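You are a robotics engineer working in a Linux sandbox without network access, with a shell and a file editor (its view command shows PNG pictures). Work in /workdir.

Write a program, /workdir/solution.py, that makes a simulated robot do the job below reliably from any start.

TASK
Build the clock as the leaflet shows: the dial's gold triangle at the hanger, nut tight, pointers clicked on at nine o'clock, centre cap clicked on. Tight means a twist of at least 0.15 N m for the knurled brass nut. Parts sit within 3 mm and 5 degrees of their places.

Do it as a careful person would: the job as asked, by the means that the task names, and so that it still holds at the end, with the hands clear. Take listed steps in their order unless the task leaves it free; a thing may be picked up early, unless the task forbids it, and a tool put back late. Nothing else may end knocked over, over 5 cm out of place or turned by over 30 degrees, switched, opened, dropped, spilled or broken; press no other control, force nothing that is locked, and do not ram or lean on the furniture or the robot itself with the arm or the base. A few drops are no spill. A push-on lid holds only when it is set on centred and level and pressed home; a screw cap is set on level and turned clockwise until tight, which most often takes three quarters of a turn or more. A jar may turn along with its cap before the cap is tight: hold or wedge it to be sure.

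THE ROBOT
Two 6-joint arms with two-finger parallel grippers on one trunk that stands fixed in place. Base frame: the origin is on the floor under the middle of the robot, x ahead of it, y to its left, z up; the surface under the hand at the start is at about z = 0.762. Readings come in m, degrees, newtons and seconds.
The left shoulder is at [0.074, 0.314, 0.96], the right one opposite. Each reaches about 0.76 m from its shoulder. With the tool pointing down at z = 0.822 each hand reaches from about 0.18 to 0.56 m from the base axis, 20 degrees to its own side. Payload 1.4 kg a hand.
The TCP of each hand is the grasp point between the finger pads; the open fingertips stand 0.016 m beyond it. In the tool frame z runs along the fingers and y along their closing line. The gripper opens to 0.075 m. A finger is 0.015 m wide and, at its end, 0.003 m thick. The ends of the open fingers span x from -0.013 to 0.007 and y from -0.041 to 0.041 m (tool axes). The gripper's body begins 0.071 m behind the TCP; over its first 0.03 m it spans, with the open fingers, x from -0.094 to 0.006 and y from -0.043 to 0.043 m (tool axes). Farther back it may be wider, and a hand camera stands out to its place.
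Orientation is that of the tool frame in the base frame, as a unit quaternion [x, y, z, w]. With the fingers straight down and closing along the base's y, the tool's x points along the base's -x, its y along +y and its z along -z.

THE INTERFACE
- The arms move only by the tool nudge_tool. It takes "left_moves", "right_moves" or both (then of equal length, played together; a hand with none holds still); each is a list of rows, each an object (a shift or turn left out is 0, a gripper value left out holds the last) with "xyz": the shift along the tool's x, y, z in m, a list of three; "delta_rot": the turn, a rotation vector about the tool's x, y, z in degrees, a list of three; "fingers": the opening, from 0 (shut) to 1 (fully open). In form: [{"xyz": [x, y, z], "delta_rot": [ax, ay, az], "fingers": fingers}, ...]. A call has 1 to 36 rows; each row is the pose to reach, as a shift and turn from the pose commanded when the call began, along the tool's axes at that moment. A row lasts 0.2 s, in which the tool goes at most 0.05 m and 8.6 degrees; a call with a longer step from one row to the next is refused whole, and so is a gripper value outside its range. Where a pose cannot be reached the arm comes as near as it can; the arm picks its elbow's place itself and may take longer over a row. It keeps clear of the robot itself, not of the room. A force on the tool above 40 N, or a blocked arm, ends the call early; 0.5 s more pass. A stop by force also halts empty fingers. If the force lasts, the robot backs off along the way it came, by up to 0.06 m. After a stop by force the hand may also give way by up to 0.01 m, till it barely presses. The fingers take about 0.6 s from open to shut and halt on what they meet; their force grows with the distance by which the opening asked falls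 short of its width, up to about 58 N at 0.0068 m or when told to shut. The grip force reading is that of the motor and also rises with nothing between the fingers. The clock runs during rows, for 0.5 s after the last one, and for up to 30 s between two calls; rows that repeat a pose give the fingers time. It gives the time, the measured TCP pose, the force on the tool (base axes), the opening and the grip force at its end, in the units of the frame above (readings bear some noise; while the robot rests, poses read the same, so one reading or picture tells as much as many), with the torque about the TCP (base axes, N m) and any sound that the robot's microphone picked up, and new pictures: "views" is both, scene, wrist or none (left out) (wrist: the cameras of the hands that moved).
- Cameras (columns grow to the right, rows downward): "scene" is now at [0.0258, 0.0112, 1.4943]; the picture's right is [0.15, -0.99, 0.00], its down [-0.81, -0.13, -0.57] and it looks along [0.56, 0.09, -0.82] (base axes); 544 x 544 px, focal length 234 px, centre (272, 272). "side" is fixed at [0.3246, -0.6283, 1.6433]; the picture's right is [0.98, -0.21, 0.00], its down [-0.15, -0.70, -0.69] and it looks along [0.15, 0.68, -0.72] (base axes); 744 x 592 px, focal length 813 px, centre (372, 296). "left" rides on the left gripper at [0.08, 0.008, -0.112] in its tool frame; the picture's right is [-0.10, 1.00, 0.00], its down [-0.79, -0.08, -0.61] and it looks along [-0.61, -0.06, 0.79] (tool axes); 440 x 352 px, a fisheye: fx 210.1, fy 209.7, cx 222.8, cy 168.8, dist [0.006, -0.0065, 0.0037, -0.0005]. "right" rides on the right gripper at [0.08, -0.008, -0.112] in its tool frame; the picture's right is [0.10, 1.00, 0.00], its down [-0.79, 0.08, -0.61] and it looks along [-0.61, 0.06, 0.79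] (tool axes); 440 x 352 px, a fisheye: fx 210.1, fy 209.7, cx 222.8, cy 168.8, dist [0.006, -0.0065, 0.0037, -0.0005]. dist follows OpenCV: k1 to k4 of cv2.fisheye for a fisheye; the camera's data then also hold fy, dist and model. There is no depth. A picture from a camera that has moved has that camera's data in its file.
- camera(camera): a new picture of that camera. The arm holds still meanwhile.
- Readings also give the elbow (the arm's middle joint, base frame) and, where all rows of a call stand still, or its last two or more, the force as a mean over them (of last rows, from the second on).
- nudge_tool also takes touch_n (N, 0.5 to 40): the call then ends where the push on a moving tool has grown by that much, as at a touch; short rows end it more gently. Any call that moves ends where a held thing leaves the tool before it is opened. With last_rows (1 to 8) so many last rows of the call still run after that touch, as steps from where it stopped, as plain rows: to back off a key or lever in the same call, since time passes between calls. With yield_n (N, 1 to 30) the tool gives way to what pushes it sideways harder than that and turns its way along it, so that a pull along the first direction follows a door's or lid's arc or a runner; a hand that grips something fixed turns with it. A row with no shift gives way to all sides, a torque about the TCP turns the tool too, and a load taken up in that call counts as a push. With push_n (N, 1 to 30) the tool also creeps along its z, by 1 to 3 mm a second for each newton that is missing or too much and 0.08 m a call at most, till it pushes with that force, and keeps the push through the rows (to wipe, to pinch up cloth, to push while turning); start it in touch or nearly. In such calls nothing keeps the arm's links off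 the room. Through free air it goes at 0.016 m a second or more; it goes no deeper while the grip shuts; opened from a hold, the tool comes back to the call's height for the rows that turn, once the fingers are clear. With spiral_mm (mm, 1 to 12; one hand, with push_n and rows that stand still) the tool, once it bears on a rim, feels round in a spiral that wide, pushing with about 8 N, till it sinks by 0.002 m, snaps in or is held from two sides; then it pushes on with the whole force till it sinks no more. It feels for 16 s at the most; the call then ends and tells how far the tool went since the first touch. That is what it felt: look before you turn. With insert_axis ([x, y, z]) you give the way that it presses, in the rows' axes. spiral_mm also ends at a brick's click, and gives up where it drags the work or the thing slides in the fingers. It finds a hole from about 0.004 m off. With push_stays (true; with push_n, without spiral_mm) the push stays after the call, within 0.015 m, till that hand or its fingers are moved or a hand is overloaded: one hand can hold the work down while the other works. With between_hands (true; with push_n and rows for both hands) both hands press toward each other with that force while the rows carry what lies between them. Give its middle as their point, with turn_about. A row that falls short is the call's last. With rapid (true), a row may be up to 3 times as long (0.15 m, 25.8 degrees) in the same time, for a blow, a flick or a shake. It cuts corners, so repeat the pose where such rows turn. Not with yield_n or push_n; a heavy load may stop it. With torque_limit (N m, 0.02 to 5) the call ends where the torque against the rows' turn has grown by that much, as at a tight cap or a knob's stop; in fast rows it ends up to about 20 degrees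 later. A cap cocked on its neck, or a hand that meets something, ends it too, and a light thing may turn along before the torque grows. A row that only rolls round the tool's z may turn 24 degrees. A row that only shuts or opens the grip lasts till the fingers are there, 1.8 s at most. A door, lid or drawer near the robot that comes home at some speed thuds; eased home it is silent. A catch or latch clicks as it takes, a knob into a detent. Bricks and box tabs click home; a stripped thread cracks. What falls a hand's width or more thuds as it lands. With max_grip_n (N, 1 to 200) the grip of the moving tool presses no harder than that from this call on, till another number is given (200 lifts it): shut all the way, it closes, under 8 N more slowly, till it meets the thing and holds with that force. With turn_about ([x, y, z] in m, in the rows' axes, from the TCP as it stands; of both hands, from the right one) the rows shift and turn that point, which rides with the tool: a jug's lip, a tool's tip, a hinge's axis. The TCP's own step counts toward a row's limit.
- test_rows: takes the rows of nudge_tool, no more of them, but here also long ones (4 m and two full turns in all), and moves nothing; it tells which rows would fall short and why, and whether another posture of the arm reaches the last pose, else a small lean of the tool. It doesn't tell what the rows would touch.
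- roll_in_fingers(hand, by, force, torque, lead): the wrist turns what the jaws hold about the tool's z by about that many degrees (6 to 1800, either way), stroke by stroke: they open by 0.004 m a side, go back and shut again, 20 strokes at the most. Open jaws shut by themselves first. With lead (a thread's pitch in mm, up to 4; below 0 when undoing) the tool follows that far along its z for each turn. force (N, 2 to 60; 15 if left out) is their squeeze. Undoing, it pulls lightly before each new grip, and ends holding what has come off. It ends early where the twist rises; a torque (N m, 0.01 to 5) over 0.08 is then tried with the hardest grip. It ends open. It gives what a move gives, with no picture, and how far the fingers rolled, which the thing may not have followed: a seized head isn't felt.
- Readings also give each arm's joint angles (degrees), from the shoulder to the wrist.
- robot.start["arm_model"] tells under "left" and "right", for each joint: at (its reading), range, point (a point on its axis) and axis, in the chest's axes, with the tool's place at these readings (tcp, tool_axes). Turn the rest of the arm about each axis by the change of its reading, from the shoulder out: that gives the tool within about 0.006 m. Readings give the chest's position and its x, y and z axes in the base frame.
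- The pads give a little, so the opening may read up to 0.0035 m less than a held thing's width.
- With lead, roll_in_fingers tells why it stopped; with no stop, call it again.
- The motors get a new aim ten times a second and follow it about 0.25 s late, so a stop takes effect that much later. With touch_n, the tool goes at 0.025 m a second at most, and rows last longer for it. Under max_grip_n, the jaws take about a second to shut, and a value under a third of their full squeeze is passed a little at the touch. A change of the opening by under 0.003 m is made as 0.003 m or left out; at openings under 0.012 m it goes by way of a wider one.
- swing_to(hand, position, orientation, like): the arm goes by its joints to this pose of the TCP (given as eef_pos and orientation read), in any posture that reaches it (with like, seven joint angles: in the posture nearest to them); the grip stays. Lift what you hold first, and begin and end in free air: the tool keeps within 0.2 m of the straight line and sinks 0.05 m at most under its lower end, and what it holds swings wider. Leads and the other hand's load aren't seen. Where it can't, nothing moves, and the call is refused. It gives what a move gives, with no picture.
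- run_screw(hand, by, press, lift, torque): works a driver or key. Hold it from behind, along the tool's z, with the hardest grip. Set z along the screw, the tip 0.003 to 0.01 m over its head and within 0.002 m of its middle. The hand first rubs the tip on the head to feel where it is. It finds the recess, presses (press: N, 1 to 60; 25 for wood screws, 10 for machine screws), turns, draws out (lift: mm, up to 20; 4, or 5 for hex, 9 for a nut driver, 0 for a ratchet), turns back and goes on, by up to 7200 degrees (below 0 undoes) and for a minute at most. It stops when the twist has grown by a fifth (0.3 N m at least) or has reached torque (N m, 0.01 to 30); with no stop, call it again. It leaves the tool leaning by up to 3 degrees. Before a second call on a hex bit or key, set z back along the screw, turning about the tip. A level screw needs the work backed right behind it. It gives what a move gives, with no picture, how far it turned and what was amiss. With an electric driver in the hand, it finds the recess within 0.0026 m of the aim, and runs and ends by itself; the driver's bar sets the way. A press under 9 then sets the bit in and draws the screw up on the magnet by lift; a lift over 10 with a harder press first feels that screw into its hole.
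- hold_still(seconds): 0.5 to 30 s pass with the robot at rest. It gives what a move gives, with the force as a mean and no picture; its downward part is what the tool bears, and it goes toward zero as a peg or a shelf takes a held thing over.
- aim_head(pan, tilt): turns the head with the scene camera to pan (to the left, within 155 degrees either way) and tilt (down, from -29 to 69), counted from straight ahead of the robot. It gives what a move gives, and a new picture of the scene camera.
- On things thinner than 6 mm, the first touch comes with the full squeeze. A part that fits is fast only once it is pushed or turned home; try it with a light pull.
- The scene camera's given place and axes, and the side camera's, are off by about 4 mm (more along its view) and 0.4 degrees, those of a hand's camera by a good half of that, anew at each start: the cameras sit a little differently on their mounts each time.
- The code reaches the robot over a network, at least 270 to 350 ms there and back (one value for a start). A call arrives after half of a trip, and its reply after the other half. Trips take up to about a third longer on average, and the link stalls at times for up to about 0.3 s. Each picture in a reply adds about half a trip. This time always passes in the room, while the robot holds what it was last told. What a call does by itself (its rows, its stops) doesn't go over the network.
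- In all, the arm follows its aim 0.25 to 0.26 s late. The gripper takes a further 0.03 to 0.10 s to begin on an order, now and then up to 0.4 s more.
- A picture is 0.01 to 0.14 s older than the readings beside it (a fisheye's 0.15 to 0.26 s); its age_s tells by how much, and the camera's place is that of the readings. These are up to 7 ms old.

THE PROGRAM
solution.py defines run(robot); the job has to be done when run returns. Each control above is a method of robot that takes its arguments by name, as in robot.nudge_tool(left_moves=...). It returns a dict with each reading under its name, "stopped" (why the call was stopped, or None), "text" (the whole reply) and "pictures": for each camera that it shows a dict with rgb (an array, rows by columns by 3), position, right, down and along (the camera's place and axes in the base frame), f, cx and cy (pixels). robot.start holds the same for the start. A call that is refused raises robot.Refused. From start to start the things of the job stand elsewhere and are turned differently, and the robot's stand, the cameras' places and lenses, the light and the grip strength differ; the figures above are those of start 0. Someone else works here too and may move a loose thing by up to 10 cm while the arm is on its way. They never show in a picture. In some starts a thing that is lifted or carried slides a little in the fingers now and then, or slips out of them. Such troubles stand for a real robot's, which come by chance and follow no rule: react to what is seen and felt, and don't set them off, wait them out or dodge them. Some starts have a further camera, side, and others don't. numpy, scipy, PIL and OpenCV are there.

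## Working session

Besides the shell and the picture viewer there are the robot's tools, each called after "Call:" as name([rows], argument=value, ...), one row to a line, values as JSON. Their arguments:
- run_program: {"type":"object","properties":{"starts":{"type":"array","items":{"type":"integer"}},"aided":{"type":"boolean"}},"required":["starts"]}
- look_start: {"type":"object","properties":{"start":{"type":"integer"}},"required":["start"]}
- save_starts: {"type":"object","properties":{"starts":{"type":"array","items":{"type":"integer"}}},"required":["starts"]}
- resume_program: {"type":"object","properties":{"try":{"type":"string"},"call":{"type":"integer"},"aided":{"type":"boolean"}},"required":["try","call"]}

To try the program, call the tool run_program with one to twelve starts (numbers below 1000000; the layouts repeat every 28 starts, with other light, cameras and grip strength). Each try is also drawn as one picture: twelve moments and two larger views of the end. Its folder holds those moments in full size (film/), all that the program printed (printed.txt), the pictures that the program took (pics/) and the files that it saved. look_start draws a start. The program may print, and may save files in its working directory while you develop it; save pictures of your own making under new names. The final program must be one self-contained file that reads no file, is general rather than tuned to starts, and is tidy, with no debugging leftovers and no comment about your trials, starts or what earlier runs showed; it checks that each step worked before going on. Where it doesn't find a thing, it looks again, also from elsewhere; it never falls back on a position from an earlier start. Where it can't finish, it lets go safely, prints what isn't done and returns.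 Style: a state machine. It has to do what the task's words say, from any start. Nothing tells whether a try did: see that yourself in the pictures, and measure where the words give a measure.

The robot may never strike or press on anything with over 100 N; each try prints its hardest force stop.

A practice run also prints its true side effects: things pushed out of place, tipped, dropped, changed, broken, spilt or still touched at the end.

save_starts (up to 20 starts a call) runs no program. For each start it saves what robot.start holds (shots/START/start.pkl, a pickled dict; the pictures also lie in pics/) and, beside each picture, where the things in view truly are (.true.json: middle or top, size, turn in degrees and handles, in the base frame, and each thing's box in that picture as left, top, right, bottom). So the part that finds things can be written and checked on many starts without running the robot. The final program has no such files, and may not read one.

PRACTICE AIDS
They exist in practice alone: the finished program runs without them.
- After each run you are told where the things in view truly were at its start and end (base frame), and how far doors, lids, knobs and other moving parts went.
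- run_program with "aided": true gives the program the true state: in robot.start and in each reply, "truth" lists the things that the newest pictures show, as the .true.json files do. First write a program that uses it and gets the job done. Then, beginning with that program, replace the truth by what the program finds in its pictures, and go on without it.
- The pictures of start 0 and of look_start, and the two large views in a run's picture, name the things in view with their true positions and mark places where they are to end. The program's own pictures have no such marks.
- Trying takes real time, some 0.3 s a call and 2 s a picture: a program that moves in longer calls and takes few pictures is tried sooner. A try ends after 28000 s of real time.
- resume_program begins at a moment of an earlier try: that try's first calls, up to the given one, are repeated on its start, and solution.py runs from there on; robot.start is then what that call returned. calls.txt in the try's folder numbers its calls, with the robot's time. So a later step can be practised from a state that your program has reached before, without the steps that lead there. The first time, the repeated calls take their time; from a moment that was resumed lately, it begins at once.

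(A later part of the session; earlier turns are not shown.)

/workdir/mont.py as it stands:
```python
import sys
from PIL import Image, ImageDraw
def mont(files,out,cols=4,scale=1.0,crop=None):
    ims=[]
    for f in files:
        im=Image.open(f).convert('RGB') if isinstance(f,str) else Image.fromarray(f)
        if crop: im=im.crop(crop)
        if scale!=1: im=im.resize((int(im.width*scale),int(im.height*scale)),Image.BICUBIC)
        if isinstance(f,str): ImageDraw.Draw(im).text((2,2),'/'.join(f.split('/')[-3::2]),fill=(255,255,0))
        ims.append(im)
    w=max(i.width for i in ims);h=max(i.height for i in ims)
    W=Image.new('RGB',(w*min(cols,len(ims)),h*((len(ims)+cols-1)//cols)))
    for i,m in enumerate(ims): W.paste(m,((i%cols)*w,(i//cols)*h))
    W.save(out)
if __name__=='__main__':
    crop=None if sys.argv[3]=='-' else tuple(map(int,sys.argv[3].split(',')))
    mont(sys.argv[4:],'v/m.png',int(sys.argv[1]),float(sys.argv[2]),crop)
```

```bash
cd /workdir; for s in 14 0 2; do echo START $s; awk '/== tighten/,/nut: done/' runs/030_start$s/log.txt | grep "stroke\|  dial\|servo\|HEARD\|STOP\|sweep\|measure.*nut" | sed 's/   */ /g' | awk '/^ dial/{d=$0; sub(/tri.*\|/,"",d); gsub(/\[[^]]* /,"",d); next} /^ servo/{s=$2" "$NF; next} {print $0, "|", s, "|", d}' | sed 's/stroke //; s/torque //; s/F \[[^]]*\]//; s/grip //; s/turn //;s/open //' | cut -c1-150; done
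```

```text
START 14
 sweep left [ 28. 16.9 -83.1] |  | 
 sweep left [ 28. 16.9 -83.1] |  |  dial -0.0  T d -91.0 0 825.] n -77.0 0 838.] w -130.0 0 829.] m -91.0 0 831.]
 348 0.01 -> 0.06  14.6 -99 24.0 | 3 57 |  dial -0.9  T d -91.0 0 825.] n -77.0 0 838.] w -130.0 0 829.] m -91.0 0 831.]
 359 0.06 -> 0.06  14.7 -100 23.5 | 1 57 |  dial -1.1  T d -91.0 0 825.] n -176.0 0 838.] w -130.0 0 829.] m -90.0 0 831.]
 378 0.03 -> 0.05  15.0 -100 23.5 | 5 58 |  dial -1.6  T d -91.0 0 825.] n 84.0 0 838.] w -130.0 0 829.] m -91.0 0 831.]
 387 0.02 -> 0.07  14.9 -100 24.0 | 0 58 |  dial -1.7  T d -91.0 0 825.] n -10.0 0 837.] w -130.0 0 829.] m -91.0 0 831.]
 398 0.00 -> 0.02  15.0 -99 24.0 | 1 57 |  dial -1.6  T d -91.0 0 825.] n -105.0 0 837.] w -130.0 0 829.] m -91.0 0 831.]
 407 0.03 -> 0.07  14.3 -100 23.8 | 0 58 |  dial -1.7  T d -91.0 0 825.] n 155.0 0 837.] w -130.0 0 829.] m -90.0 0 831.]
 418 -0.02 -> 0.03  14.4 -100 23.5 | 1 57 |  dial -1.8  T d -91.0 0 825.] n 55.0 0 837.] w -130.0 0 829.] m -90.0 0 831.]
 431 -0.03 -> 0.05  14.8 -99 24.0 | 2 58 |  dial -2.3  T d -92.0 0 825.] n -40.0 0 837.] w -131.0 0 829.] m -91.0 0 831.]
 446 0.04 -> 0.02  14.7 -99 24.0 | 3 58 |  dial -2.4  T d -92.0 0 825.] n -139.0 0 836.] w -131.0 0 829.] m -90.0 0 831.]
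 463 -0.04 -> 0.06  14.8 -100 23.5 | 4 58 |  dial -2.6  T d -92.0 0 825.] n 121.0 0 836.] w -131.0 0 829.] m -90.0 0 831.]
 476 0.02 -> 0.05  15.1 -99 24.0 | 2 58 |  dial -3.0  T d -93.0 0 825.] n 22.0 0 836.] w -131.0 0 829.] m -91.0 0 831.]
 485 -0.02 -> 0.05  14.8 -99 24.0 | 0 58 |  dial -3.1  T d -93.0 0 825.] n -76.0 0 836.] w -131.0 0 829.] m -91.0 0 831.]
 496 0.03 -> -0.01  14.6 -100 23.8 | 1 58 |  dial -3.1  T d -93.0 0 825.] n -175.0 0 835.] w -131.0 0 829.] m -90.0 0 831.]
 507 0.00 -> 0.07  14.8 -99 23.8 | 1 58 |  dial -3.3  T d -93.0 0 825.] n 85.0 0 835.] w -132.0 0 829.] m -90.0 0 831.]
 518 0.02 -> 0.06  14.7 -99 24.0 | 1 58 |  dial -3.5  T d -93.0 0 825.] n -9.0 0 835.] w -132.0 0 829.] m -90.0 0 831.]
 529 0.03 -> 0.06  15.1 -100 24.0 | 1 58 |  dial -3.7  T d -93.0 0 825.] n -106.0 0 835.] w -132.0 0 829.] m -90.0 0 831.]
 544 -0.02 -> 0.07  14.9 -99 23.5 | 3 57 |  dial -3.6  T d -93.0 0 825.] n 153.0 0 835.] w -132.0 0 829.] m -90.0 0 831.]
 555 -0.01 -> 0.01  14.6 -99 23.5 | 1 58 |  dial -4.6  T d -94.0 0 825.] n 54.0 0 834.] w -133.0 0 829.] m -91.0 0 831.]
 566 0.02 -> 0.07  14.7 -100 24.0 | 1 58 |  dial -4.5  T d -94.0 0 825.] n -40.0 0 834.] w -133.0 0 829.] m -91.0 0 831.]
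 579 0.01 -> 0.00  14.9 -100 24.0 | 2 58 |  dial -4.6  T d -94.0 0 825.] n -138.0 0 834.] w -133.0 0 829.] m -90.0 0 831.]
 598 -0.01 -> 0.06  15.3 -99 23.5 | 5 58 |  dial -5.0  T d -95.0 0 825.] n 121.0 0 834.] w -133.0 0 829.] m -91.0 0 831.]
 607 -0.03 -> 0.22  14.8 -99 23.8 | 0 58 |  dial -5.0  T d -95.0 0 825.] n 22.0 0 834.] w -133.0 0 829.] m -91.0 0 831.]
 618 0.00 -> 0.22  16.6 -99 24.0 | 1 58 |  dial -5.9  T d -96.0 0 825.] n -64.0 0 833.] w -135.0 0 829.] m -91.0 0 831.]
 STOP 629 stopped in row 16 (left hand): the held thing left the tool; the commanded pose is now the measured one | 1 57 |  dial -5.3  T d -95.0 0 825
 629 -0.05 -> 0.05  46.2 -62 0.0 | 1 57 |  dial -5.3  T d -95.0 0 825.] n -93.0 0 833.] w -134.0 0 829.] m -90.0 0 831.]
 652 -0.01 -> 0.18  14.9 -99 23.5 | 7 59 |  dial -5.1  T d -95.0 0 825.] n -93.0 0 833.] w -134.0 0 829.] m -90.0 0 831.]
 661 0.03 -> 0.09  15.1 -99 23.5 | 0 58 |  dial -5.6  T d -95.0 0 825.] n -94.0 0 833.] w -134.0 0 829.] m -90.0 0 831.]
 measure 666 nut 0.83 n35 d [-0.1 -0.1 -0.2 0.1 -0. -2.3] at [-0.1 -0.1 11.8] hd -2.3 sl 0.1 | 0 58 |  dial -5.2  T d -95.0 0 825.] n -132.0 0 833.] w
START 0
 sweep left [ 28. 32.7 -72.3] |  | 
 sweep left [ 28. 32.7 -72.3] |  |  dial -0.5  T d -91.0 0 825.] n -84.0 0 838.] w -127.0 0 829.] m -90.0 0 831.]
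 340 0.00 -> 0.07  16.2 -104 24.2 | 0 75 |  dial -1.1  T d -91.0 0 825.] n -84.0 0 838.] w -127.0 0 829.] m -90.0 0 831.]
 349 -0.03 -> 0.07  16.1 -105 23.8 | 0 74 |  dial -1.6  T d -92.0 0 825.] n 173.0 0 838.] w -128.0 0 829.] m -91.0 0 831.]
 358 -0.01 -> 0.05  16.2 -105 24.2 | 0 74 |  dial -1.7  T d -91.0 0 825.] n 67.0 0 838.] w -128.0 0 829.] m -91.0 0 831.]
 369 0.03 -> 0.04  16.3 -104 23.8 | 1 74 |  dial -1.7  T d -91.0 0 825.] n -37.0 0 837.] w -128.0 0 829.] m -91.0 0 831.]
 378 0.00 -> 0.06  16.2 -104 24.2 | 0 74 |  dial -1.9  T d -92.0 0 825.] n -143.0 0 837.] w -128.0 0 829.] m -91.0 0 831.]
 389 0.01 -> 0.04  16.1 -104 23.8 | 1 74 |  dial -2.0  T d -92.0 0 825.] n 114.0 0 837.] w -128.0 0 829.] m -91.0 0 831.]
 404 0.03 -> 0.06  15.5 -105 23.8 | 3 74 |  dial -1.9  T d -92.0 0 825.] n 8.0 0 837.] w -128.0 0 829.] m -91.0 0 831.]
 413 0.02 -> 0.03  15.9 -105 23.8 | 0 74 |  dial -1.7  T d -92.0 0 825.] n -95.0 0 836.] w -128.0 0 829.] m -90.0 0 831.]
 422 0.00 -> 0.08  15.2 -105 23.8 | 0 74 |  dial -1.8  T d -92.0 0 825.] n 160.0 0 836.] w -128.0 0 829.] m -90.0 0 831.]
 437 -0.03 -> 0.08  16.3 -105 24.2 | 3 75 |  dial -1.4  T d -91.0 0 825.] n 57.0 0 836.] w -127.0 0 829.] m -90.0 0 831.]
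 448 -0.03 -> 0.05  14.7 -104 23.8 | 1 75 |  dial -1.4  T d -91.0 0 825.] n -49.0 0 836.] w -127.0 0 829.] m -90.0 0 831.]
 457 -0.02 -> 0.05  16.4 -104 24.2 | 0 74 |  dial -1.6  T d -91.0 0 825.] n -149.0 0 836.] w -127.0 0 829.] m -90.0 0 831.]
 466 0.00 -> 0.00  16.4 -105 23.8 | 0 74 |  dial -1.7  T d -91.0 0 825.] n 106.0 0 835.] w -127.0 0 829.] m -90.0 0 831.]
 475 0.01 -> 0.03  16.5 -105 24.2 | 0 74 |  dial -2.2  T d -92.0 0 825.] n 1.0 0 835.] w -128.0 0 829.] m -91.0 0 831.]
 488 0.01 -> 0.02  16.2 -105 23.8 | 2 75 |  dial -2.2  T d -92.0 0 825.] n -103.0 0 835.] w -128.0 0 829.] m -91.0 0 831.]
 499 0.02 -> 0.09  16.9 -104 24.2 | 1 74 |  dial -2.3  T d -92.0 0 825.] n 152.0 0 835.] w -128.0 0 829.] m -90.0 0 831.]
 508 -0.02 -> 0.04  14.2 -104 23.4 | 0 74 |  dial -2.6  T d -92.0 0 825.] n 48.0 0 834.] w -128.0 0 829.] m -91.0 0 831.]
 517 -0.03 -> 0.05  17.2 -104 24.2 | 0 74 |  dial -2.9  T d -93.0 0 825.] n -57.0 0 834.] w -129.0 0 829.] m -91.0 0 831.]
 526 -0.02 -> 0.06  16.8 -104 23.8 | 0 75 |  dial -2.9  T d -93.0 0 825.] n -161.0 0 834.] w -129.0 0 829.] m -90.0 0 831.]
 535 -0.02 -> 0.06  16.0 -104 24.2 | 0 75 |  dial -2.9  T d -93.0 0 825.] n 95.0 0 834.] w -129.0 0 829.] m -90.0 0 831.]
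 544 -0.02 -> 0.18  16.8 -104 23.8 | 0 74 |  dial -3.3  T d -93.0 0 825.] n -9.0 0 834.] w -129.0 0 829.] m -91.0 0 831.]
 STOP 555 stopped in row 20 (left hand): the held thing left the tool; the commanded pose is now the measured one | 1 74 |  dial -3.7  T d -93.0 0 825
 555 0.01 -> 0.05  0.2 -78 11.7 | 1 74 |  dial -3.7  T d -93.0 0 825.] n -75.0 0 833.] w -130.0 0 829.] m -91.0 0 831.]
 570 0.00 -> 0.24  18.0 -104 23.8 | 3 74 |  dial -2.9  T d -93.0 0 825.] n -74.0 0 833.] w -129.0 0 829.] m -90.0 0 831.]
 measure 575 nut 0.94 n35 d [-0.1 -0.1 -0.2 -0. -0.1 1.2] at [-0.1 -0.1 11.8] hd 1.2 sl 0.1 | 3 74 |  dial -3.4  T d -93.0 0 825.] n -77.0 0 833.] w -
START 2
 sweep left [ 36. 18.5 -86.5] |  | 
 sweep left [ 36. 18.5 -86.5] |  |  dial 0.1  T d -90.0 0 825.] n -82.0 0 838.] w -123.0 0 829.] m -90.0 0 831.]
 388 -0.02 -> 0.08  16.2 -105 23.7 | 1 59 |  dial -0.0  T d -90.0 0 825.] n -82.0 0 838.] w -123.0 0 829.] m -90.0 0 831.]
 397 -0.01 -> 0.07  16.7 -105 24.0 | 0 58 |  dial -0.7  T d -91.0 0 825.] n 172.0 0 838.] w -124.0 0 829.] m -91.0 0 831.]
 408 -0.02 -> 0.05  16.1 -105 23.7 | 1 58 |  dial -0.9  T d -91.0 0 825.] n 68.0 0 837.] w -124.0 0 829.] m -91.0 0 831.]
 431 -0.03 -> 0.05  17.1 -104 24.0 | 7 59 |  dial -1.1  T d -91.0 0 825.] n -38.0 0 837.] w -124.0 0 829.] m -91.0 0 831.]
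 442 -0.01 -> 0.09  15.5 -105 23.7 | 1 58 |  dial -1.0  T d -91.0 0 825.] n -141.0 0 837.] w -124.0 0 829.] m -91.0 0 831.]
 459 0.02 -> 0.06  14.8 -104 23.7 | 4 57 |  dial -1.0  T d -91.0 0 825.] n 114.0 0 837.] w -124.0 0 829.] m -91.0 0 831.]
 468 0.00 -> 0.04  17.3 -105 24.0 | 0 58 |  dial -1.1  T d -91.0 0 825.] n 15.0 0 837.] w -124.0 0 829.] m -91.0 0 831.]
 477 0.03 -> 0.07  15.7 -105 23.4 | 0 58 |  dial -1.0  T d -91.0 0 825.] n -90.0 0 836.] w -124.0 0 829.] m -91.0 0 831.]
 486 -0.01 -> 0.03  14.5 -104 24.3 | 0 59 |  dial -0.6  T d -91.0 0 825.] n 166.0 0 836.] w -124.0 0 829.] m -90.0 0 831.]
 499 -0.01 -> 0.08  16.7 -104 23.7 | 2 58 |  dial -0.8  T d -91.0 0 825.] n 62.0 0 836.] w -124.0 0 829.] m -90.0 0 831.]
 510 -0.02 -> 0.07  15.3 -105 24.3 | 1 58 |  dial -0.6  T d -91.0 0 825.] n -42.0 0 836.] w -124.0 0 829.] m -90.0 0 831.]
 519 -0.05 -> 0.06  16.8 -105 23.7 | 0 59 |  dial -1.1  T d -92.0 0 825.] n -148.0 0 836.] w -124.0 0 829.] m -91.0 0 831.]
 536 0.01 -> 0.04  14.0 -104 24.3 | 4 58 |  dial -1.4  T d -92.0 0 825.] n 107.0 0 835.] w -125.0 0 829.] m -91.0 0 831.]
 547 0.06 -> 0.06  16.6 -104 23.7 | 1 58 |  dial -1.2  T d -91.0 0 825.] n 4.0 0 835.] w -124.0 0 829.] m -90.0 0 831.]
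 560 0.01 -> 0.02  17.0 -104 24.0 | 2 58 |  dial -1.3  T d -92.0 0 825.] n -101.0 0 835.] w -125.0 0 829.] m -91.0 0 831.]
 569 0.02 -> 0.05  17.0 -105 23.7 | 0 58 |  dial -1.1  T d -91.0 0 825.] n 156.0 0 835.] w -124.0 0 829.] m -90.0 0 831.]
 582 -0.03 -> 0.04  16.6 -105 24.0 | 2 58 |  dial -1.2  T d -91.0 0 825.] n 50.0 0 834.] w -124.0 0 829.] m -90.0 0 831.]
 593 -0.03 -> 0.03  16.2 -105 23.7 | 1 58 |  dial -1.0  T d -91.0 0 825.] n -54.0 0 834.] w -124.0 0 829.] m -90.0 0 831.]
 612 0.03 -> 0.06  17.2 -104 24.0 | 5 56 |  dial -1.0  T d -91.0 0 825.] n -159.0 0 834.] w -124.0 0 829.] m -90.0 0 831.]
 621 -0.02 -> 0.07  16.3 -104 23.7 | 0 58 |  dial -0.9  T d -91.0 0 825.] n 98.0 0 834.] w -124.0 0 829.] m -90.0 0 831.]
 630 0.00 -> 0.16  14.7 -105 23.7 | 0 59 |  dial -1.0  T d -91.0 0 825.] n -8.0 0 834.] w -124.0 0 829.] m -90.0 0 831.]
 641 -0.02 -> 0.13  14.0 -105 23.7 | 1 58 |  dial -1.9  T d -92.0 0 825.] n -72.0 0 833.] w -127.0 0 829.] m -91.0 0 831.]
 650 -0.01 -> 0.21  20.1 -103 24.0 | 0 58 |  dial -1.9  T d -92.0 0 825.] n -74.0 0 833.] w -127.0 0 829.] m -91.0 0 831.]
 663 0.00 -> 0.16  19.2 -104 24.0 | 2 59 |  dial -1.5  T d -92.0 0 825.] n -144.0 0 833.] w -126.0 0 829.] m -90.0 0 831.]
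 measure 668 nut 0.88 n33 d [-0.1 -0.1 0.1 0.1 -0. -5. ] at [-0.1 -0.1 12.1] hd -5.0 sl 0.1 | 2 59 |  dial -2.0  T d -92.0 0 825.] n -145.0 0 833.] w 
```

```bash
cd /workdir; awk '/== fetch_dial/,0' runs/030_start11/log.txt | grep -v "pulse" | cut -c1-190; ls runs/030_start11/ | grep "^d01[56]"
```

```text
== fetch_dial_dial call 85 pics 39 t 115.5 real 174
   sight 88 l dial  0.83 n185 jump [ 1.8  0.6 -1.2 -0.8 -1.1 -1. ]
   sight 90 l dial  0.65 n220 jump [0.4 3.1 4.  1.2 0.5 1.9]
   sight 92 l dial  0.71 n215 jump [ 1.   2.2 -0.  -0.5  0.1 -0.7]
   sight 94 l dial  0.76 n217 jump [-0.4  0.1 -0.   0.1  0.  -0.1]
== watch_dial call 102 pics 43 t 146.4 real 214
   sight 104 r clock 0.93 n174 jump [-8.7  2.9  3.4 -0.8 -1.4  2. ]
   sight 105 r clock 0.91 n174 jump [-0.1  0.2  0.1 -0.1 -0.   0. ]
== thread_dial_dial call 105 pics 45 t 150.9 real 224
   measure 107 dial 0.87 n99 d [-0.7  0.   0.8  0.5  0.2  0.1] at [ 6.5  2.2 63.6] hd -167.7 sl 3.7
      T d clock dial [536.  61. 887.] yaw -78.0 tilt 4 [0.878, 0.896]
   measure 109 dial 0.82 n106 d [-0.5  0.2  1.4  1.  -0.   0.6] at [ 0.5  2.2 55.8] hd 12.2 sl 4.0
      T d clock dial [529.  61. 879.] yaw -78.0 tilt 4 [0.869, 0.888]
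   measure 111 dial 0.82 n105 d [-0.1  0.1  0.7  0.2 -0.3 -0. ] at [ 0.8  1.8 48.3] hd 11.9 sl 3.4
      T d clock dial [530.  61. 871.] yaw -78.0 tilt 3 [0.863, 0.88]
   lowered dial 13 [0.7 0.  4.6] hd -165.9 q [  1.6  60.2 104.  -58.1  16.2  79.1]
   measure 142 dial 0.68 n118 d [ 1.   0.5  0.1 -0.4 -2.4 -1.1] at [1.  1.1 2.9] hd 13.3 sl 0.5
      T d clock dial [529.  60. 825.] yaw -77.0 tilt 0 [0.822, 0.828]
== turn_dial_dial call 142 pics 62 t 197.2 real 315
   sight 144 l clock 0.81 n129 jump [-3.5  1.8 -1.1  0.2  0.7  0. ]
      dial 13.3 tri 0.0 0.16 dots 5 5 | T d -77.0 0 [529.  60. 825.] n -87.0 0 [ 572. -134.  761.] w -95.0 0 [469. 269. 758.] m -90.0 0 [565.  60. 831.]
   sight 146 l clock 0.69 n59 jump [-0.1  1.4  2.3  0.3 -1.4  0.3]
      dial 13.3 tri -68.5 0.07 dots 0 0 | T d -77.0 0 [529.  60. 825.] n -87.0 0 [ 572. -134.  761.] w -95.0 0 [469. 269. 758.] m -90.0 0 [565.  60. 831.]
   measure 148 dial 0.74 n121 d [ 0.8  0.5  0.2 -0.  -1.6 -0.5] at [0.5 3.  2.6] hd 0.1 sl 0.8
      T d clock dial [529.  60. 825.] yaw -77.0 tilt 0 [0.822, 0.828]
   + 149 left hand out of reach, approached as far as the arm can row 1 (row 1: the arm would meet the other arm; short by 0.022 m and 7.0 degrees)
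   measure 150 dial 0.71 n121 d [ 0.9  0.5  0.3  0.1 -1.8 -0.6] at [0.6 2.3 2.7] hd 0.0 sl 0.7
      T d clock dial [529.  60. 825.] yaw -77.0 tilt 0 [0.822, 0.828]
   + 151 left hand out of reach, approached as far as the arm can row 1 (row 1: the arm would meet the other arm; short by 0.012 m and 6.0 degrees)
   measure 152 dial 0.77 n121 d [ 0.8  0.6  0.1  0.1 -1.4 -0.5] at [0.7 2.4 2.6] hd 0.0 sl 0.8
      T d clock dial [529.  60. 825.] yaw -77.0 tilt 0 [0.822, 0.828]
   + 153 left hand out of reach, approached as far as the arm can row 1 (row 1: the arm would meet the other arm; short by 0.014 m and 8.0 degrees)
   measure 154 dial 0.74 n121 d [ 0.9  0.6  0.   0.2 -1.5 -0.4] at [0.4 2.3 2.7] hd -0.0 sl 0.7
      T d clock dial [529.  60. 825.] yaw -77.0 tilt 0 [0.822, 0.828]
   + 155 left hand out of reach, approached as far as the arm can row 1 (row 1: the arm would meet the other arm; short by 0.012 m and 7.0 degrees)
   measure 156 dial 0.74 n121 d [ 0.8  0.5  0.2  0.2 -1.4 -0.5] at [0.5 2.7 2.5] hd 0.1 sl 0.9
      T d clock dial [529.  60. 825.] yaw -77.0 tilt 0 [0.822, 0.828]
   + 157 left hand out of reach, approached as far as the arm can row 1 (row 1: the arm would meet the other arm; short by 0.014 m and 8.0 degrees)
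   measure 158 dial 0.75 n124 d [ 0.7  0.3  0.3  0.  -1.5 -0.4] at [0.6 2.8 2.9] hd -0.1 sl 0.4
      T d clock dial [529.  60. 825.] yaw -77.0 tilt 0 [0.822, 0.828]
   + 159 left hand out of reach, approached as far as the arm can row 1 (row 1: the arm would meet the other arm; short by 0.01 m and 8.0 degrees)
   + 160 left hand out of reach, approached as far as the arm can row 1 (row 1: the arm would meet the other arm; short by 0.028 m and 1.0 degrees)
   measure 161 dial 0.73 n124 d [ 0.9  0.4  0.7  0.1 -2.1 -0.5] at [0.7 2.6 2.9] hd 0.0 sl 0.4
      T d clock dial [529.  60. 825.] yaw -77.0 tilt 0 [0.822, 0.828]
== turn_dial_dial call 161 pics 71 t 220.3 real 346
   sight 164 l clock 0.52 n75 jump [-5.5  1.9  3.8 -5.5  3.5 -0.2]
      dial 13.4 tri -67.0 0.03 dots 2 1 | T d -78.0 0 [531.  59. 825.] n -87.0 0 [ 572. -134.  761.] w -95.0 0 [469. 269. 758.] m -90.0 0 [565.  60. 831.]
   STOP 165 stopped in row 6 (left hand): the force on the tool passed its limit at 76 N (the readings are from after the stop); the commanded pose is now the measured one
   + 165 stopped in row 6 (left hand) the force on the tool passed its limit at 76 N (the readings are from after the stop); the commanded pose is now the measured one
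turn_dial (dial): the clock does not show in the left camera
END call 167 pics 74 real 359 cpu 8
d0150_m_dial.jpg
d0152_m_dial.jpg
d0154_m_dial.jpg
d0156_m_dial.jpg
d0158_m_dial.jpg
d0161_m_dial.jpg
d0164_clock.jpg
d0167_FAIL.jpg
```

```bash
cd /workdir; python3 mont.py 4 0.38 - runs/030_start11/d014[46]_clock.jpg runs/030_start11/d0148_m_dial.jpg runs/030_start11/d0161_m_dial.jpg runs/030_start11/d0164_clock.jpg runs/030_start11/d0167_FAIL.jpg runs/030_start11/d0107_m_dial.jpg runs/030_start11/d0142_m_dial.jpg; cat runs/030_start*/log.txt | grep "  dial" | awk '{print int($4/2+100.5)-100, ($5>0.3?"hi":($5>0.15?"mid":"lo"))}' | sort | uniq -c | sort -k1,1nr | head; grep -h "  dial" runs/030_start*/log.txt | awk '{print $7}' | sort -n | uniq -c | tr '\n' ';'
```

```text
    133 0 hi
      3 -45 hi
      1 -24 lo
      1 -29 lo
      1 -32 lo
      1 -33 lo
      1 -34 lo
      1 0 lo
      1 0 mid
      1 19 lo
      2 0;      2 1;      2 2;      2 4;      2 5;      1 6;      1 7;     29 8;     28 9;     43 10;     32 11;
```

View /workdir/v/m.png

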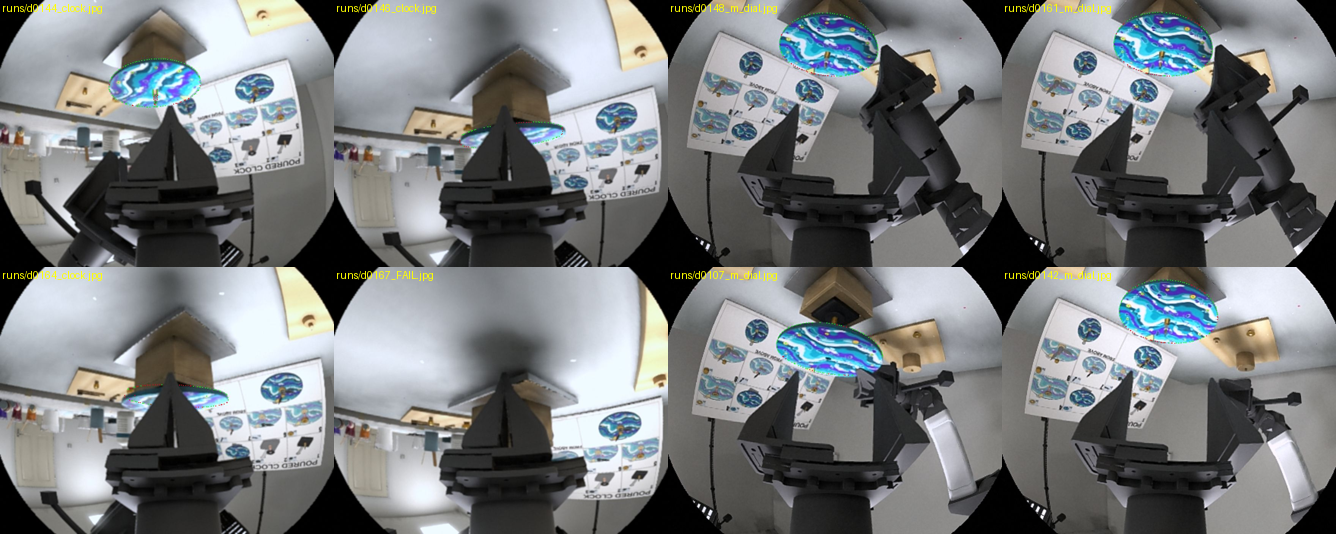

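```bash
cd /workdir; for s in 3 22; do echo START $s; awk '/== watch_dial/,0' runs/030_start$s/log.txt | grep -v "dial board" | sed 's/   */ /g' | cut -c1-140 | head -48; done; grep -h "lowered" runs/030_start*/log.txt | sed 's/   */ /g' | sort -k2,2 | cut -c1-100
```

```text
START 3
== watch_dial call 101 pics 43 t 146.1 real 222
 sight 103 r clock 0.90 n183 jump [ 17.3 -14.9 -14.5 -3.9 4.3 -1.1]
 sight 104 r clock 0.94 n196 jump [0.3 0.2 0.3 0. 0. 0.1]
== thread_dial_dial call 104 pics 45 t 150.9 real 234
 measure 106 dial 0.84 n104 d [-0.4 0.3 0.7 0.8 0.2 0. ] at [ 5.7 -0.8 64.8] hd 9.2 sl 4.2
 T d clock dial [534. 57. 887.] yaw -81.0 tilt 3 [0.878, 0.896]
 measure 108 dial 0.77 n116 d [ 0.1 0.1 1.5 0.9 -0.6 -0.2] at [ 0.8 -0.8 55.4] hd 9.0 sl 3.5
 T d clock dial [529. 57. 877.] yaw -81.0 tilt 3 [0.868, 0.885]
 measure 110 dial 0.68 n116 d [ 0.3 0.2 1.6 1.2 -0.9 -0. ] at [-0.3 -1. 49.6] hd 8.6 sl 2.4
 T d clock dial [527. 57. 871.] yaw -82.0 tilt 2 [0.864, 0.877]
 pulse 112 want [-0.1 0.8 -4. ] got [-0.7 1.9 -6. ] at [-0.6 0.9 43.6] kick [ 82 310 130 100 228 133] 0.70
 pulse 114 want [ 0.5 -0.8 -4. ] got [ 0.8 -0.4 -3. ] at [ 0.2 0.5 40.6] kick [ 82 310 130 99 229 124] 0.73
 pulse 116 want [-0.2 -0.4 -4. ] got [ 1.5 -1.3 -2.8] at [ 1.7 -0.8 37.7] kick [ 82 310 130 82 232 84] 0.70
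 pulse 118 want [-1.4 0.7] got [-0. 0.1 0. ] at [ 1.7 -0.7 37.8] kick [ 96 310 165 82 232 84] 0.72
 pulse 120 want [-1.4 0.6] got [-1.2 0.8 0.5] at [ 0.5 0. 38.3] kick [ 94 310 163 82 232 84] 0.70
 pulse 122 want [-0.5 -0. -4. ] got [-0.1 0.6 -2.9] at [ 0.4 0.7 35.4] kick [ 94 310 163 82 234 80] 0.73
 pulse 124 want [-0.4 -0.6 -4. ] got [-0. 0.3 -3.9] at [ 0.4 0.9 31.6] kick [ 94 310 163 88 231 69] 0.70
 pulse 126 want [-0.4 -0.8 -4. ] got [ 0. 0.2 -2.9] at [ 0.4 1.1 28.7] kick [ 94 310 163 96 233 65] 0.73
 pulse 128 want [-0.4 -0.9 -4. ] got [ 0.4 -0.2 -5.4] at [ 0.8 0.9 23.3] kick [ 94 310 163 96 225 65] 0.69
 pulse 130 want [-0.7 -0.8] got [ 0.1 -0.1 0.1] at [ 0.9 0.8 23.4] kick [ 94 310 181 97 225 65] 0.71
 pulse 132 want [-0.8 -0.7] got [ 0.1 0.1 -0.3] at [ 1. 0.9 23.1] kick [ 94 310 202 97 225 65] 0.69
 pulse 134 want [-0.9 -0.7] got [-0.1 0.1 0. ] at [ 0.9 0.9 23.1] kick [ 94 310 208 97 225 65] 0.69
 pulse 136 want [-0.8 -0.8] got [ 0.2 -0.1 0. ] at [ 1.2 0.8 23.1] kick [ 94 310 208 96 225 65] 0.72
 pulse 138 want [-1. -0.7] got [-0. 0. -0.1] at [ 1.1 0.9 23. ] kick [ 94 310 208 96 225 65] 0.70
 pulse 140 want [-1. -0.7] got [-0.1 0. -0.4] at [ 1.1 0.9 22.6] kick [ 94 310 208 96 225 65] 0.70
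 pulse 142 want [-0.9 -0.7] got [ 0. 0.1 -0.2] at [ 1.1 1. 22.4] kick [ 94 310 208 96 225 65] 0.70
 pulse 144 want [-1. -0.8] got [-0.1 0. -0.1] at [ 1. 1. 22.3] kick [ 94 310 208 96 225 65] 0.73
 pulse 146 want [-0.9 -0.9] got [ 0. -0. 0.] at [ 1.1 1. 22.3] kick [ 94 310 208 100 225 65] 0.71
 pulse 148 want [-0.9 -0.9] got [ 0. -0. -0.3] at [ 1.1 1. 22. ] kick [ 94 310 208 105 225 65] 0.72
 pulse 150 want [-0.9 -0.8] got [-0.3 0.2 0. ] at [ 0.8 1.2 22. ] kick [ 94 310 208 105 225 65] 0.71
 pulse 152 want [-0.7 -1. ] got [ 0. -0. 0.] at [ 0.8 1.1 22.1] kick [ 94 310 208 111 225 65] 0.72
 pulse 154 want [-0.7 -1. ] got [-0.6 0.2 -0.3] at [ 0.2 1.4 21.8] kick [ 94 310 208 117 225 65] 0.69
 pulse 156 want [-0.2 -1.2] got [ 0. 0.2 -0.8] at [ 0.3 1.6 21. ] kick [ 94 310 208 127 225 65] 0.69
 pulse 158 want [-0.2 -1.3] got [-0.1 -0. -0.1] at [ 0.1 1.5 21. ] kick [ 94 310 208 138 225 65] 0.70
 pulse 160 want [-0.1 -1.3] got [ 0.4 -0.2 -0. ] at [ 0.6 1.3 20.9] kick [ 94 310 208 142 225 65] 0.70
 pulse 162 want [-0.5 -1.1] got [-0.1 0.1 0. ] at [ 0.4 1.4 21. ] kick [ 94 310 208 150 225 65] 0.69
 pulse 164 want [-0.4 -1.2] got [-0.1 0.2 0. ] at [ 0.4 1.6 21. ] kick [ 94 310 208 159 225 65] 0.69
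 pulse 166 want [-0.3 -1.3] got [ 0.1 -0.1 -0.1] at [ 0.5 1.4 20.9] kick [ 94 310 208 160 225 65] 0.69
 pulse 168 want [-0.4 -1.2] got [0.4 0. 0.2] at [ 0.8 1.4 21.1] kick [ 94 310 208 160 225 65] 0.70
 pulse 170 want [-0.7 -1.2] got [-0.1 0.1 -0. ] at [ 0.7 1.5 21.1] kick [ 94 310 208 160 225 65] 0.70
 pulse 172 want [-0.6 -1.3] got [0. 0.1 0.1] at [ 0.7 1.6 21.1] kick [ 94 310 208 160 225 65] 0.68
 pulse 174 want [-0.6 -1.4] got [ 0.3 -0.2 -0.1] at [ 1.1 1.4 21.1] kick [ 94 310 208 160 225 65] 0.69
 pulse 176 want [-0.9 -1.2] got [-0.1 0. 0.1] at [ 1. 1.4 21.1] kick [ 94 310 208 160 225 65] 0.69
 pulse 178 want [-0.8 -1.2] got [-0. 0.1 -0.1] at [ 0.9 1.5 21. ] kick [ 94 310 208 160 225 65] 0.69
 pulse 180 want [-0.8 -1.3] got [ 0.3 0. -0.1] at [ 1.2 1.5 20.9] kick [ 94 310 208 160 225 65] 0.69
 pulse 182 want [-1.1 -1.3] got [ 0.3 -0. -0. ] at [ 1.5 1.5 20.9] kick [ 94 310 208 160 225 65] 0.69
 pulse 184 want [-1.3 -1.3] got [-0.2 0.1 -0. ] at [ 1.3 1.6 20.9] kick [ 94 310 208 160 225 65] 0.68
 pulse 186 want [-1.1 -1.3] got [ 0. -0. 0.1] at [ 1.4 1.5 20.9] kick [ 94 310 208 160 225 65] 0.70
START 22
== watch_dial call 103 pics 44 t 141.3 real 208
 sight 105 r clock 0.96 n179 jump [ 13.4 -16.1 -16. -4.5 4. -1.4]
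 sight 106 r clock 0.94 n196 jump [ 0.5 0. 0.2 0.1 -0. 0.2]
== thread_dial_dial call 106 pics 46 t 145.7 real 219
 measure 108 dial 0.86 n104 d [ 0.3 0.7 -0.1 0.3 -0.1 0.2] at [ 7.7 1.8 64.4] hd 13.3 sl 4.0
 T d clock dial [536. 60. 887.] yaw -77.0 tilt 4 [0.877, 0.897]
 measure 110 dial 0.83 n115 d [-0.7 -0.3 1.1 0.5 0.2 0.2] at [ 2.9 2.1 55.5] hd 13.2 sl 3.7
 T d clock dial [531. 60. 878.] yaw -77.0 tilt 4 [0.869, 0.886]
 measure 112 dial 0.85 n114 d [-0.4 -0.5 1. 0.4 0.3 -0.1] at [ 1. 1.6 48.5] hd 13.1 sl 4.0
 T d clock dial [530. 60. 871.] yaw -77.0 tilt 4 [0.863, 0.88]
 pulse 114 want [-0.2 -1.6] got [ 0.1 -1.1 0.1] at [ 0.2 0.8 48.6] kick [ 95 310 130 101 240 130] 0.86
 pulse 116 want [-0.2 -0.7 -4. ] got [ 0.8 0. -2.8] at [ 1.1 0.8 45.8] kick [ 95 310 130 101 243 108] 0.80
 pulse 118 want [-0.9 -0.7 -4. ] got [-0.6 -0.5 -3.5] at [ 0.5 0.4 42.3] kick [ 95 310 130 101 242 108] 0.70
 pulse 120 want [-0.4 -0.3 -4. ] got [-0.4 -0.2 -3.6] at [ 0.1 0.2 38.7] kick [ 95 310 130 101 240 107] 0.84
 pulse 122 want [-0.1 -0.2 -4. ] got [-0. 0.2 -3.3] at [ 0.1 0.4 35.4] kick [ 95 310 130 101 240 106] 0.82
 pulse 124 want [-0.1 -0.3 -4. ] got [ 0.6 0.3 -3. ] at [ 0.7 0.7 32.4] kick [ 95 310 130 106 242 91] 0.71
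 pulse 126 want [-0.6 -0.6 -4. ] got [-0.2 -0.5 -3.1] at [ 0.4 0.1 29.3] kick [ 95 310 130 105 242 86] 0.72
 pulse 128 want [-0.4 -0.1 -4. ] got [-0.4 -0.2 -3.3] at [ 0.1 -0.1 26. ] kick [ 95 310 130 105 242 87] 0.75
 pulse 130 want [-0.1 0.1 -4. ] got [ 0.5 0. -3. ] at [ 0.6 -0. 23. ] kick [ 95 310 130 105 244 75] 0.78
 pulse 132 want [-0.5 0. ] got [0.5 1.3 1.2] at [ 1. 1.2 24.2] kick [ 88 310 144 105 244 75] 0.72
 pulse 134 want [-0.9 -1. ] got [-0.6 -0.7 -1.3] at [ 0.5 0.5 22.9] kick [ 88 310 157 105 244 75] 0.80
 pulse 136 want [-0.4 -0.4 -4. ] got [-0.3 -0.1 -3.6] at [ 0.2 0.4 19.3] kick [ 88 310 157 110 242 73] 0.72
 pulse 138 want [-0.1 -0.4 -4. ] got [ 0.2 0.2 -0.7] at [ 0.4 0.6 18.6] kick [ 88 310 157 115 252 78] 0.71
 pulse 140 want [-0.4 -0.5 -4. ] got [0.8 0.7 0.3] at [ 1.2 1.4 18.9] kick [ 88 310 157 121 272 74] 0.68
 pulse 142 want [-1. -1.1] got [-0.1 0. -0.3] at [ 1.1 1.4 18.7] kick [ 88 310 182 128 272 74] 0.67
 pulse 144 want [-0.9 -1.2] got [-0.1 -0.2 -0.6] at [ 1. 1.2 18. ] kick [ 88 310 205 135 272 74] 0.71
 pulse 146 want [-0.8 -1. -4. ] got [ 0. 0. -0.2] at [ 1. 1.2 17.8] kick [ 88 310 205 142 292 74] 0.78
 pulse 148 want [-0.9 -1. -4. ] got [-0. 0.3 -3.5] at [ 1. 1.5 14.4] kick [ 88 310 205 150 292 74] 0.69
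 pulse 150 want [-0.8 -1.2] got [-0. -0.1 -0.3] at [ 1. 1.4 14.1] kick [ 88 310 208 158 292 74] 0.69
 pulse 152 want [-0.8 -1.1] got [ 0.1 -0.1 -0.2] at [ 1. 1.3 13.9] kick [ 88 310 208 160 292 74] 0.66
 pulse 154 want [-0.9 -1.1] got [ 0.2 -0.1 0. ] at [ 1.2 1.2 14. ] kick [ 88 310 208 160 292 74] 0.68
 pulse 156 want [-1.1 -1. ] got [ 0. -0.3 -0.1] at [ 1.3 0.9 13.9] kick [ 88 310 208 160 292 74] 0.68
 pulse 158 want [-1.1 -0.8] got [0. 0.2 0.1] at [ 1.3 1.1 14. ] kick [ 88 310 208 160 292 74] 0.69
 pulse 160 want [-1.1 -0.9] got [ 0. 0.3 -0.2] at [ 1.3 1.4 13.8] kick [ 88 310 208 160 292 74] 0.72
 pulse 162 want [-1.1 -1.2] got [ 0.1 -0.1 -0. ] at [ 1.4 1.3 13.8] kick [ 88 310 208 160 292 74] 0.71
 pulse 164 want [-1.2 -1.1] got [-0. -0. -0.] at [ 1.4 1.3 13.8] kick [ 88 310 208 160 292 74] 0.71
 pulse 166 want [-1.2 -1.1] got [ 0.1 0.1 -0.1] at [ 1.5 1.3 13.7] kick [ 88 310 208 160 292 74] 0.73
 pulse 168 want [-1.3 -1.1] got [-0. -0. -0.2] at [ 1.5 1.3 13.5] kick [ 88 310 208 160 292 74] 0.73
 pulse 170 want [-1.2 -1.1] got [ 0. -0.2 -0. ] at [ 1.5 1.1 13.5] kick [ 88 310 208 160 292 74] 0.70
 pulse 172 want [-1.3 -1. ] got [ 0.2 0.2 -0.2] at [ 1.7 1.3 13.3] kick [ 88 310 208 160 292 74] 0.72
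 pulse 174 want [-1.4 -1.1] got [-0.1 -0.2 -0. ] at [ 1.6 1.1 13.3] kick [ 88 310 208 160 292 74] 0.67
 pulse 176 want [-1.3 -0.9] got [0.6 0.4 0.9] at [ 2.2 1.5 14.2] kick [ 88 310 208 160 292 74] 0.69
 pulse 178 want [-1.9 -1.3] got [-0.2 -0. 0. ] at [ 2. 1.5 14.2] kick [ 88 310 208 160 292 74] 0.73
 pulse 180 want [-1.7 -1.3] got [ 0. -0.2 -0.1] at [ 2. 1.3 14.1] kick [ 88 310 208 160 292 74] 0.74
 pulse 182 want [-1.7 -1.1] got [-0.1 0. -0.1] at [ 2. 1.3 14. ] kick [ 88 310 208 160 292 74] 0.71
 pulse 184 want [-1.7 -1.1] got [-0. 0.2 -0.1] at [ 2. 1.5 13.9] kick [ 88 310 208 160 292 74] 0.69
 pulse 186 want [-1.7 -1.3] got [ 0.2 0.1 -0. ] at [ 2.2 1.6 13.9] kick [ 88 310 208 160 292 74] 0.76
 pulse 188 want [-1.9 -1.3] got [-0.2 0. -0.2] at [ 2. 1.6 13.8] kick [ 88 310 208 160 292 74] 0.70
 lowered cap 14 [ 0. -0.2 38.9] hd 27.9 q [37.7 52.7 54.2 35.5 88.1 -0.3]
 lowered cap 150 [-0.8 -0.2 38.9] hd 18.7 q [33.5 63.5 32. 60.2 89.4 -1.8]
 lowered dial 13 [0.7 0. 4.6] hd -165.9 q [ 1.6 60.2 104. -58.1 16.2 79.1]
 lowered dial 160 [ 1.6 2. 20.6] hd 9.4 q [ -0.5 60.4 101.8 -52.8 13.9 74. ]
 lowered dial 160 [ 3.6 0.3 11.6] hd 13.0 q [ 1.4 63.3 94.4 -48.7 13.1 63.4]
 lowered dial 17 [0.5 0.1 2.6] hd 6.9 q [ 8.4 65.5 85.9 -36.2 15.2 66.7]
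 lowered dial 18 [0.3 0.9 7.5] hd 5.4 q [-11.3 58.2 114.3 -65.2 17.7 79.1]
 lowered dial 19 [0.8 0.6 6. ] hd -3.6 q [ 1.4 63.7 97.4 -52.5 16.7 76.5]
 lowered dial 23 [0.7 0.7 4.9] hd 15.4 q [ -4.7 61. 105.8 -57.4 16.7 76.4]
 lowered hour pointer 14 [-0.2 -0.6 23.6] hd 91.7 q [45.3 62.9 43.8 25. 89.9 0.8]
 lowered hour pointer 15 [-0.3 -0.4 23.7] hd 93.1 q [37.2 57.2 47.6 40.8 84.2 -6.4]
 lowered hour pointer 18 [-0.4 -0.4 23.3] hd 90.4 q [ 32.6 57. 48. 47.9 83.9 -12.2]
 lowered minute pointer 30 [-0.2 0. 31.7] hd 1.8 q [33.7 53.7 53.2 43.5 90.9 0.4]
 lowered minute pointer 37 [-0.1 -0.5 31.5] hd 3.5 q [37.7 53.4 54.2 35.5 87.8 -0.4]
 lowered nut 20 [-0.5 -0.4 16.6] hd 20.1 q [33.5 58.9 45.9 49. 89.6 -1.3]
 lowered nut 23 [-0.8 -0.6 16.5] hd 27.0 q [38. 57.9 48.2 39.7 88.5 0.6]
 lowered nut 27 [-0.9 -0.6 16.5] hd 16.8 q [45.5 62.9 45.2 23.4 90.9 1.7]
 lowered spacer 12 [-0.9 0.1 4.9] hd -22.7 q [21.6 48.7 69. 42.3 89.3 -2.7]
 lowered spacer 19 [ 0.4 -0. 4.2] hd -17.7 q [26.8 53.6 60. 45.6 90.7 1. ]
 lowered spacer 20 [-0.5 0.1 3.5] hd -27.5 q [28.2 48.9 67.7 37.8 91.6 3.5]
 lowered spacer 23 [ 0. -0. 3.7] hd -29.4 q [33.5 56.3 53.9 44. 92.9 -0.2]
 lowered spacer 23 [-0. -0. 4.4] hd -28.1 q [24.9 55.2 57.2 48.7 85.2 -1. ]
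 lowered spacer 23 [-0.1 0. 3.6] hd -33.8 q [36.1 61.9 44.8 45.6 89.9 -0.7]
 lowered spacer 23 [0.3 0.1 4.9] hd -30.6 q [16.6 43.3 77.9 37.4 90. 0.5]
 lowered spacer 25 [-0.3 0.1 3.3] hd -39.2 q [27.3 52.5 62. 43.7 90.5 -2.1]
 lowered washer 105 [ 0.6 -1.7 35.8] hd -20.5 q [21.8 45.2 66.9 46.1 89.9 -1.3]
 lowered washer 15 [ 0.9 -0.8 14.2] hd -26.1 q [33.2 56.1 52. 45.9 92.5 -1.2]
 lowered washer 17 [ 0.2 -0.1 14. ] hd -37.0 q [16.4 42.6 77.5 37.7 89.5 -0.1]
 lowered washer 17 [ 0.3 -0.2 14.7] hd -41.2 q [27.2 52.3 60. 45.7 90.6 -1.6]
```

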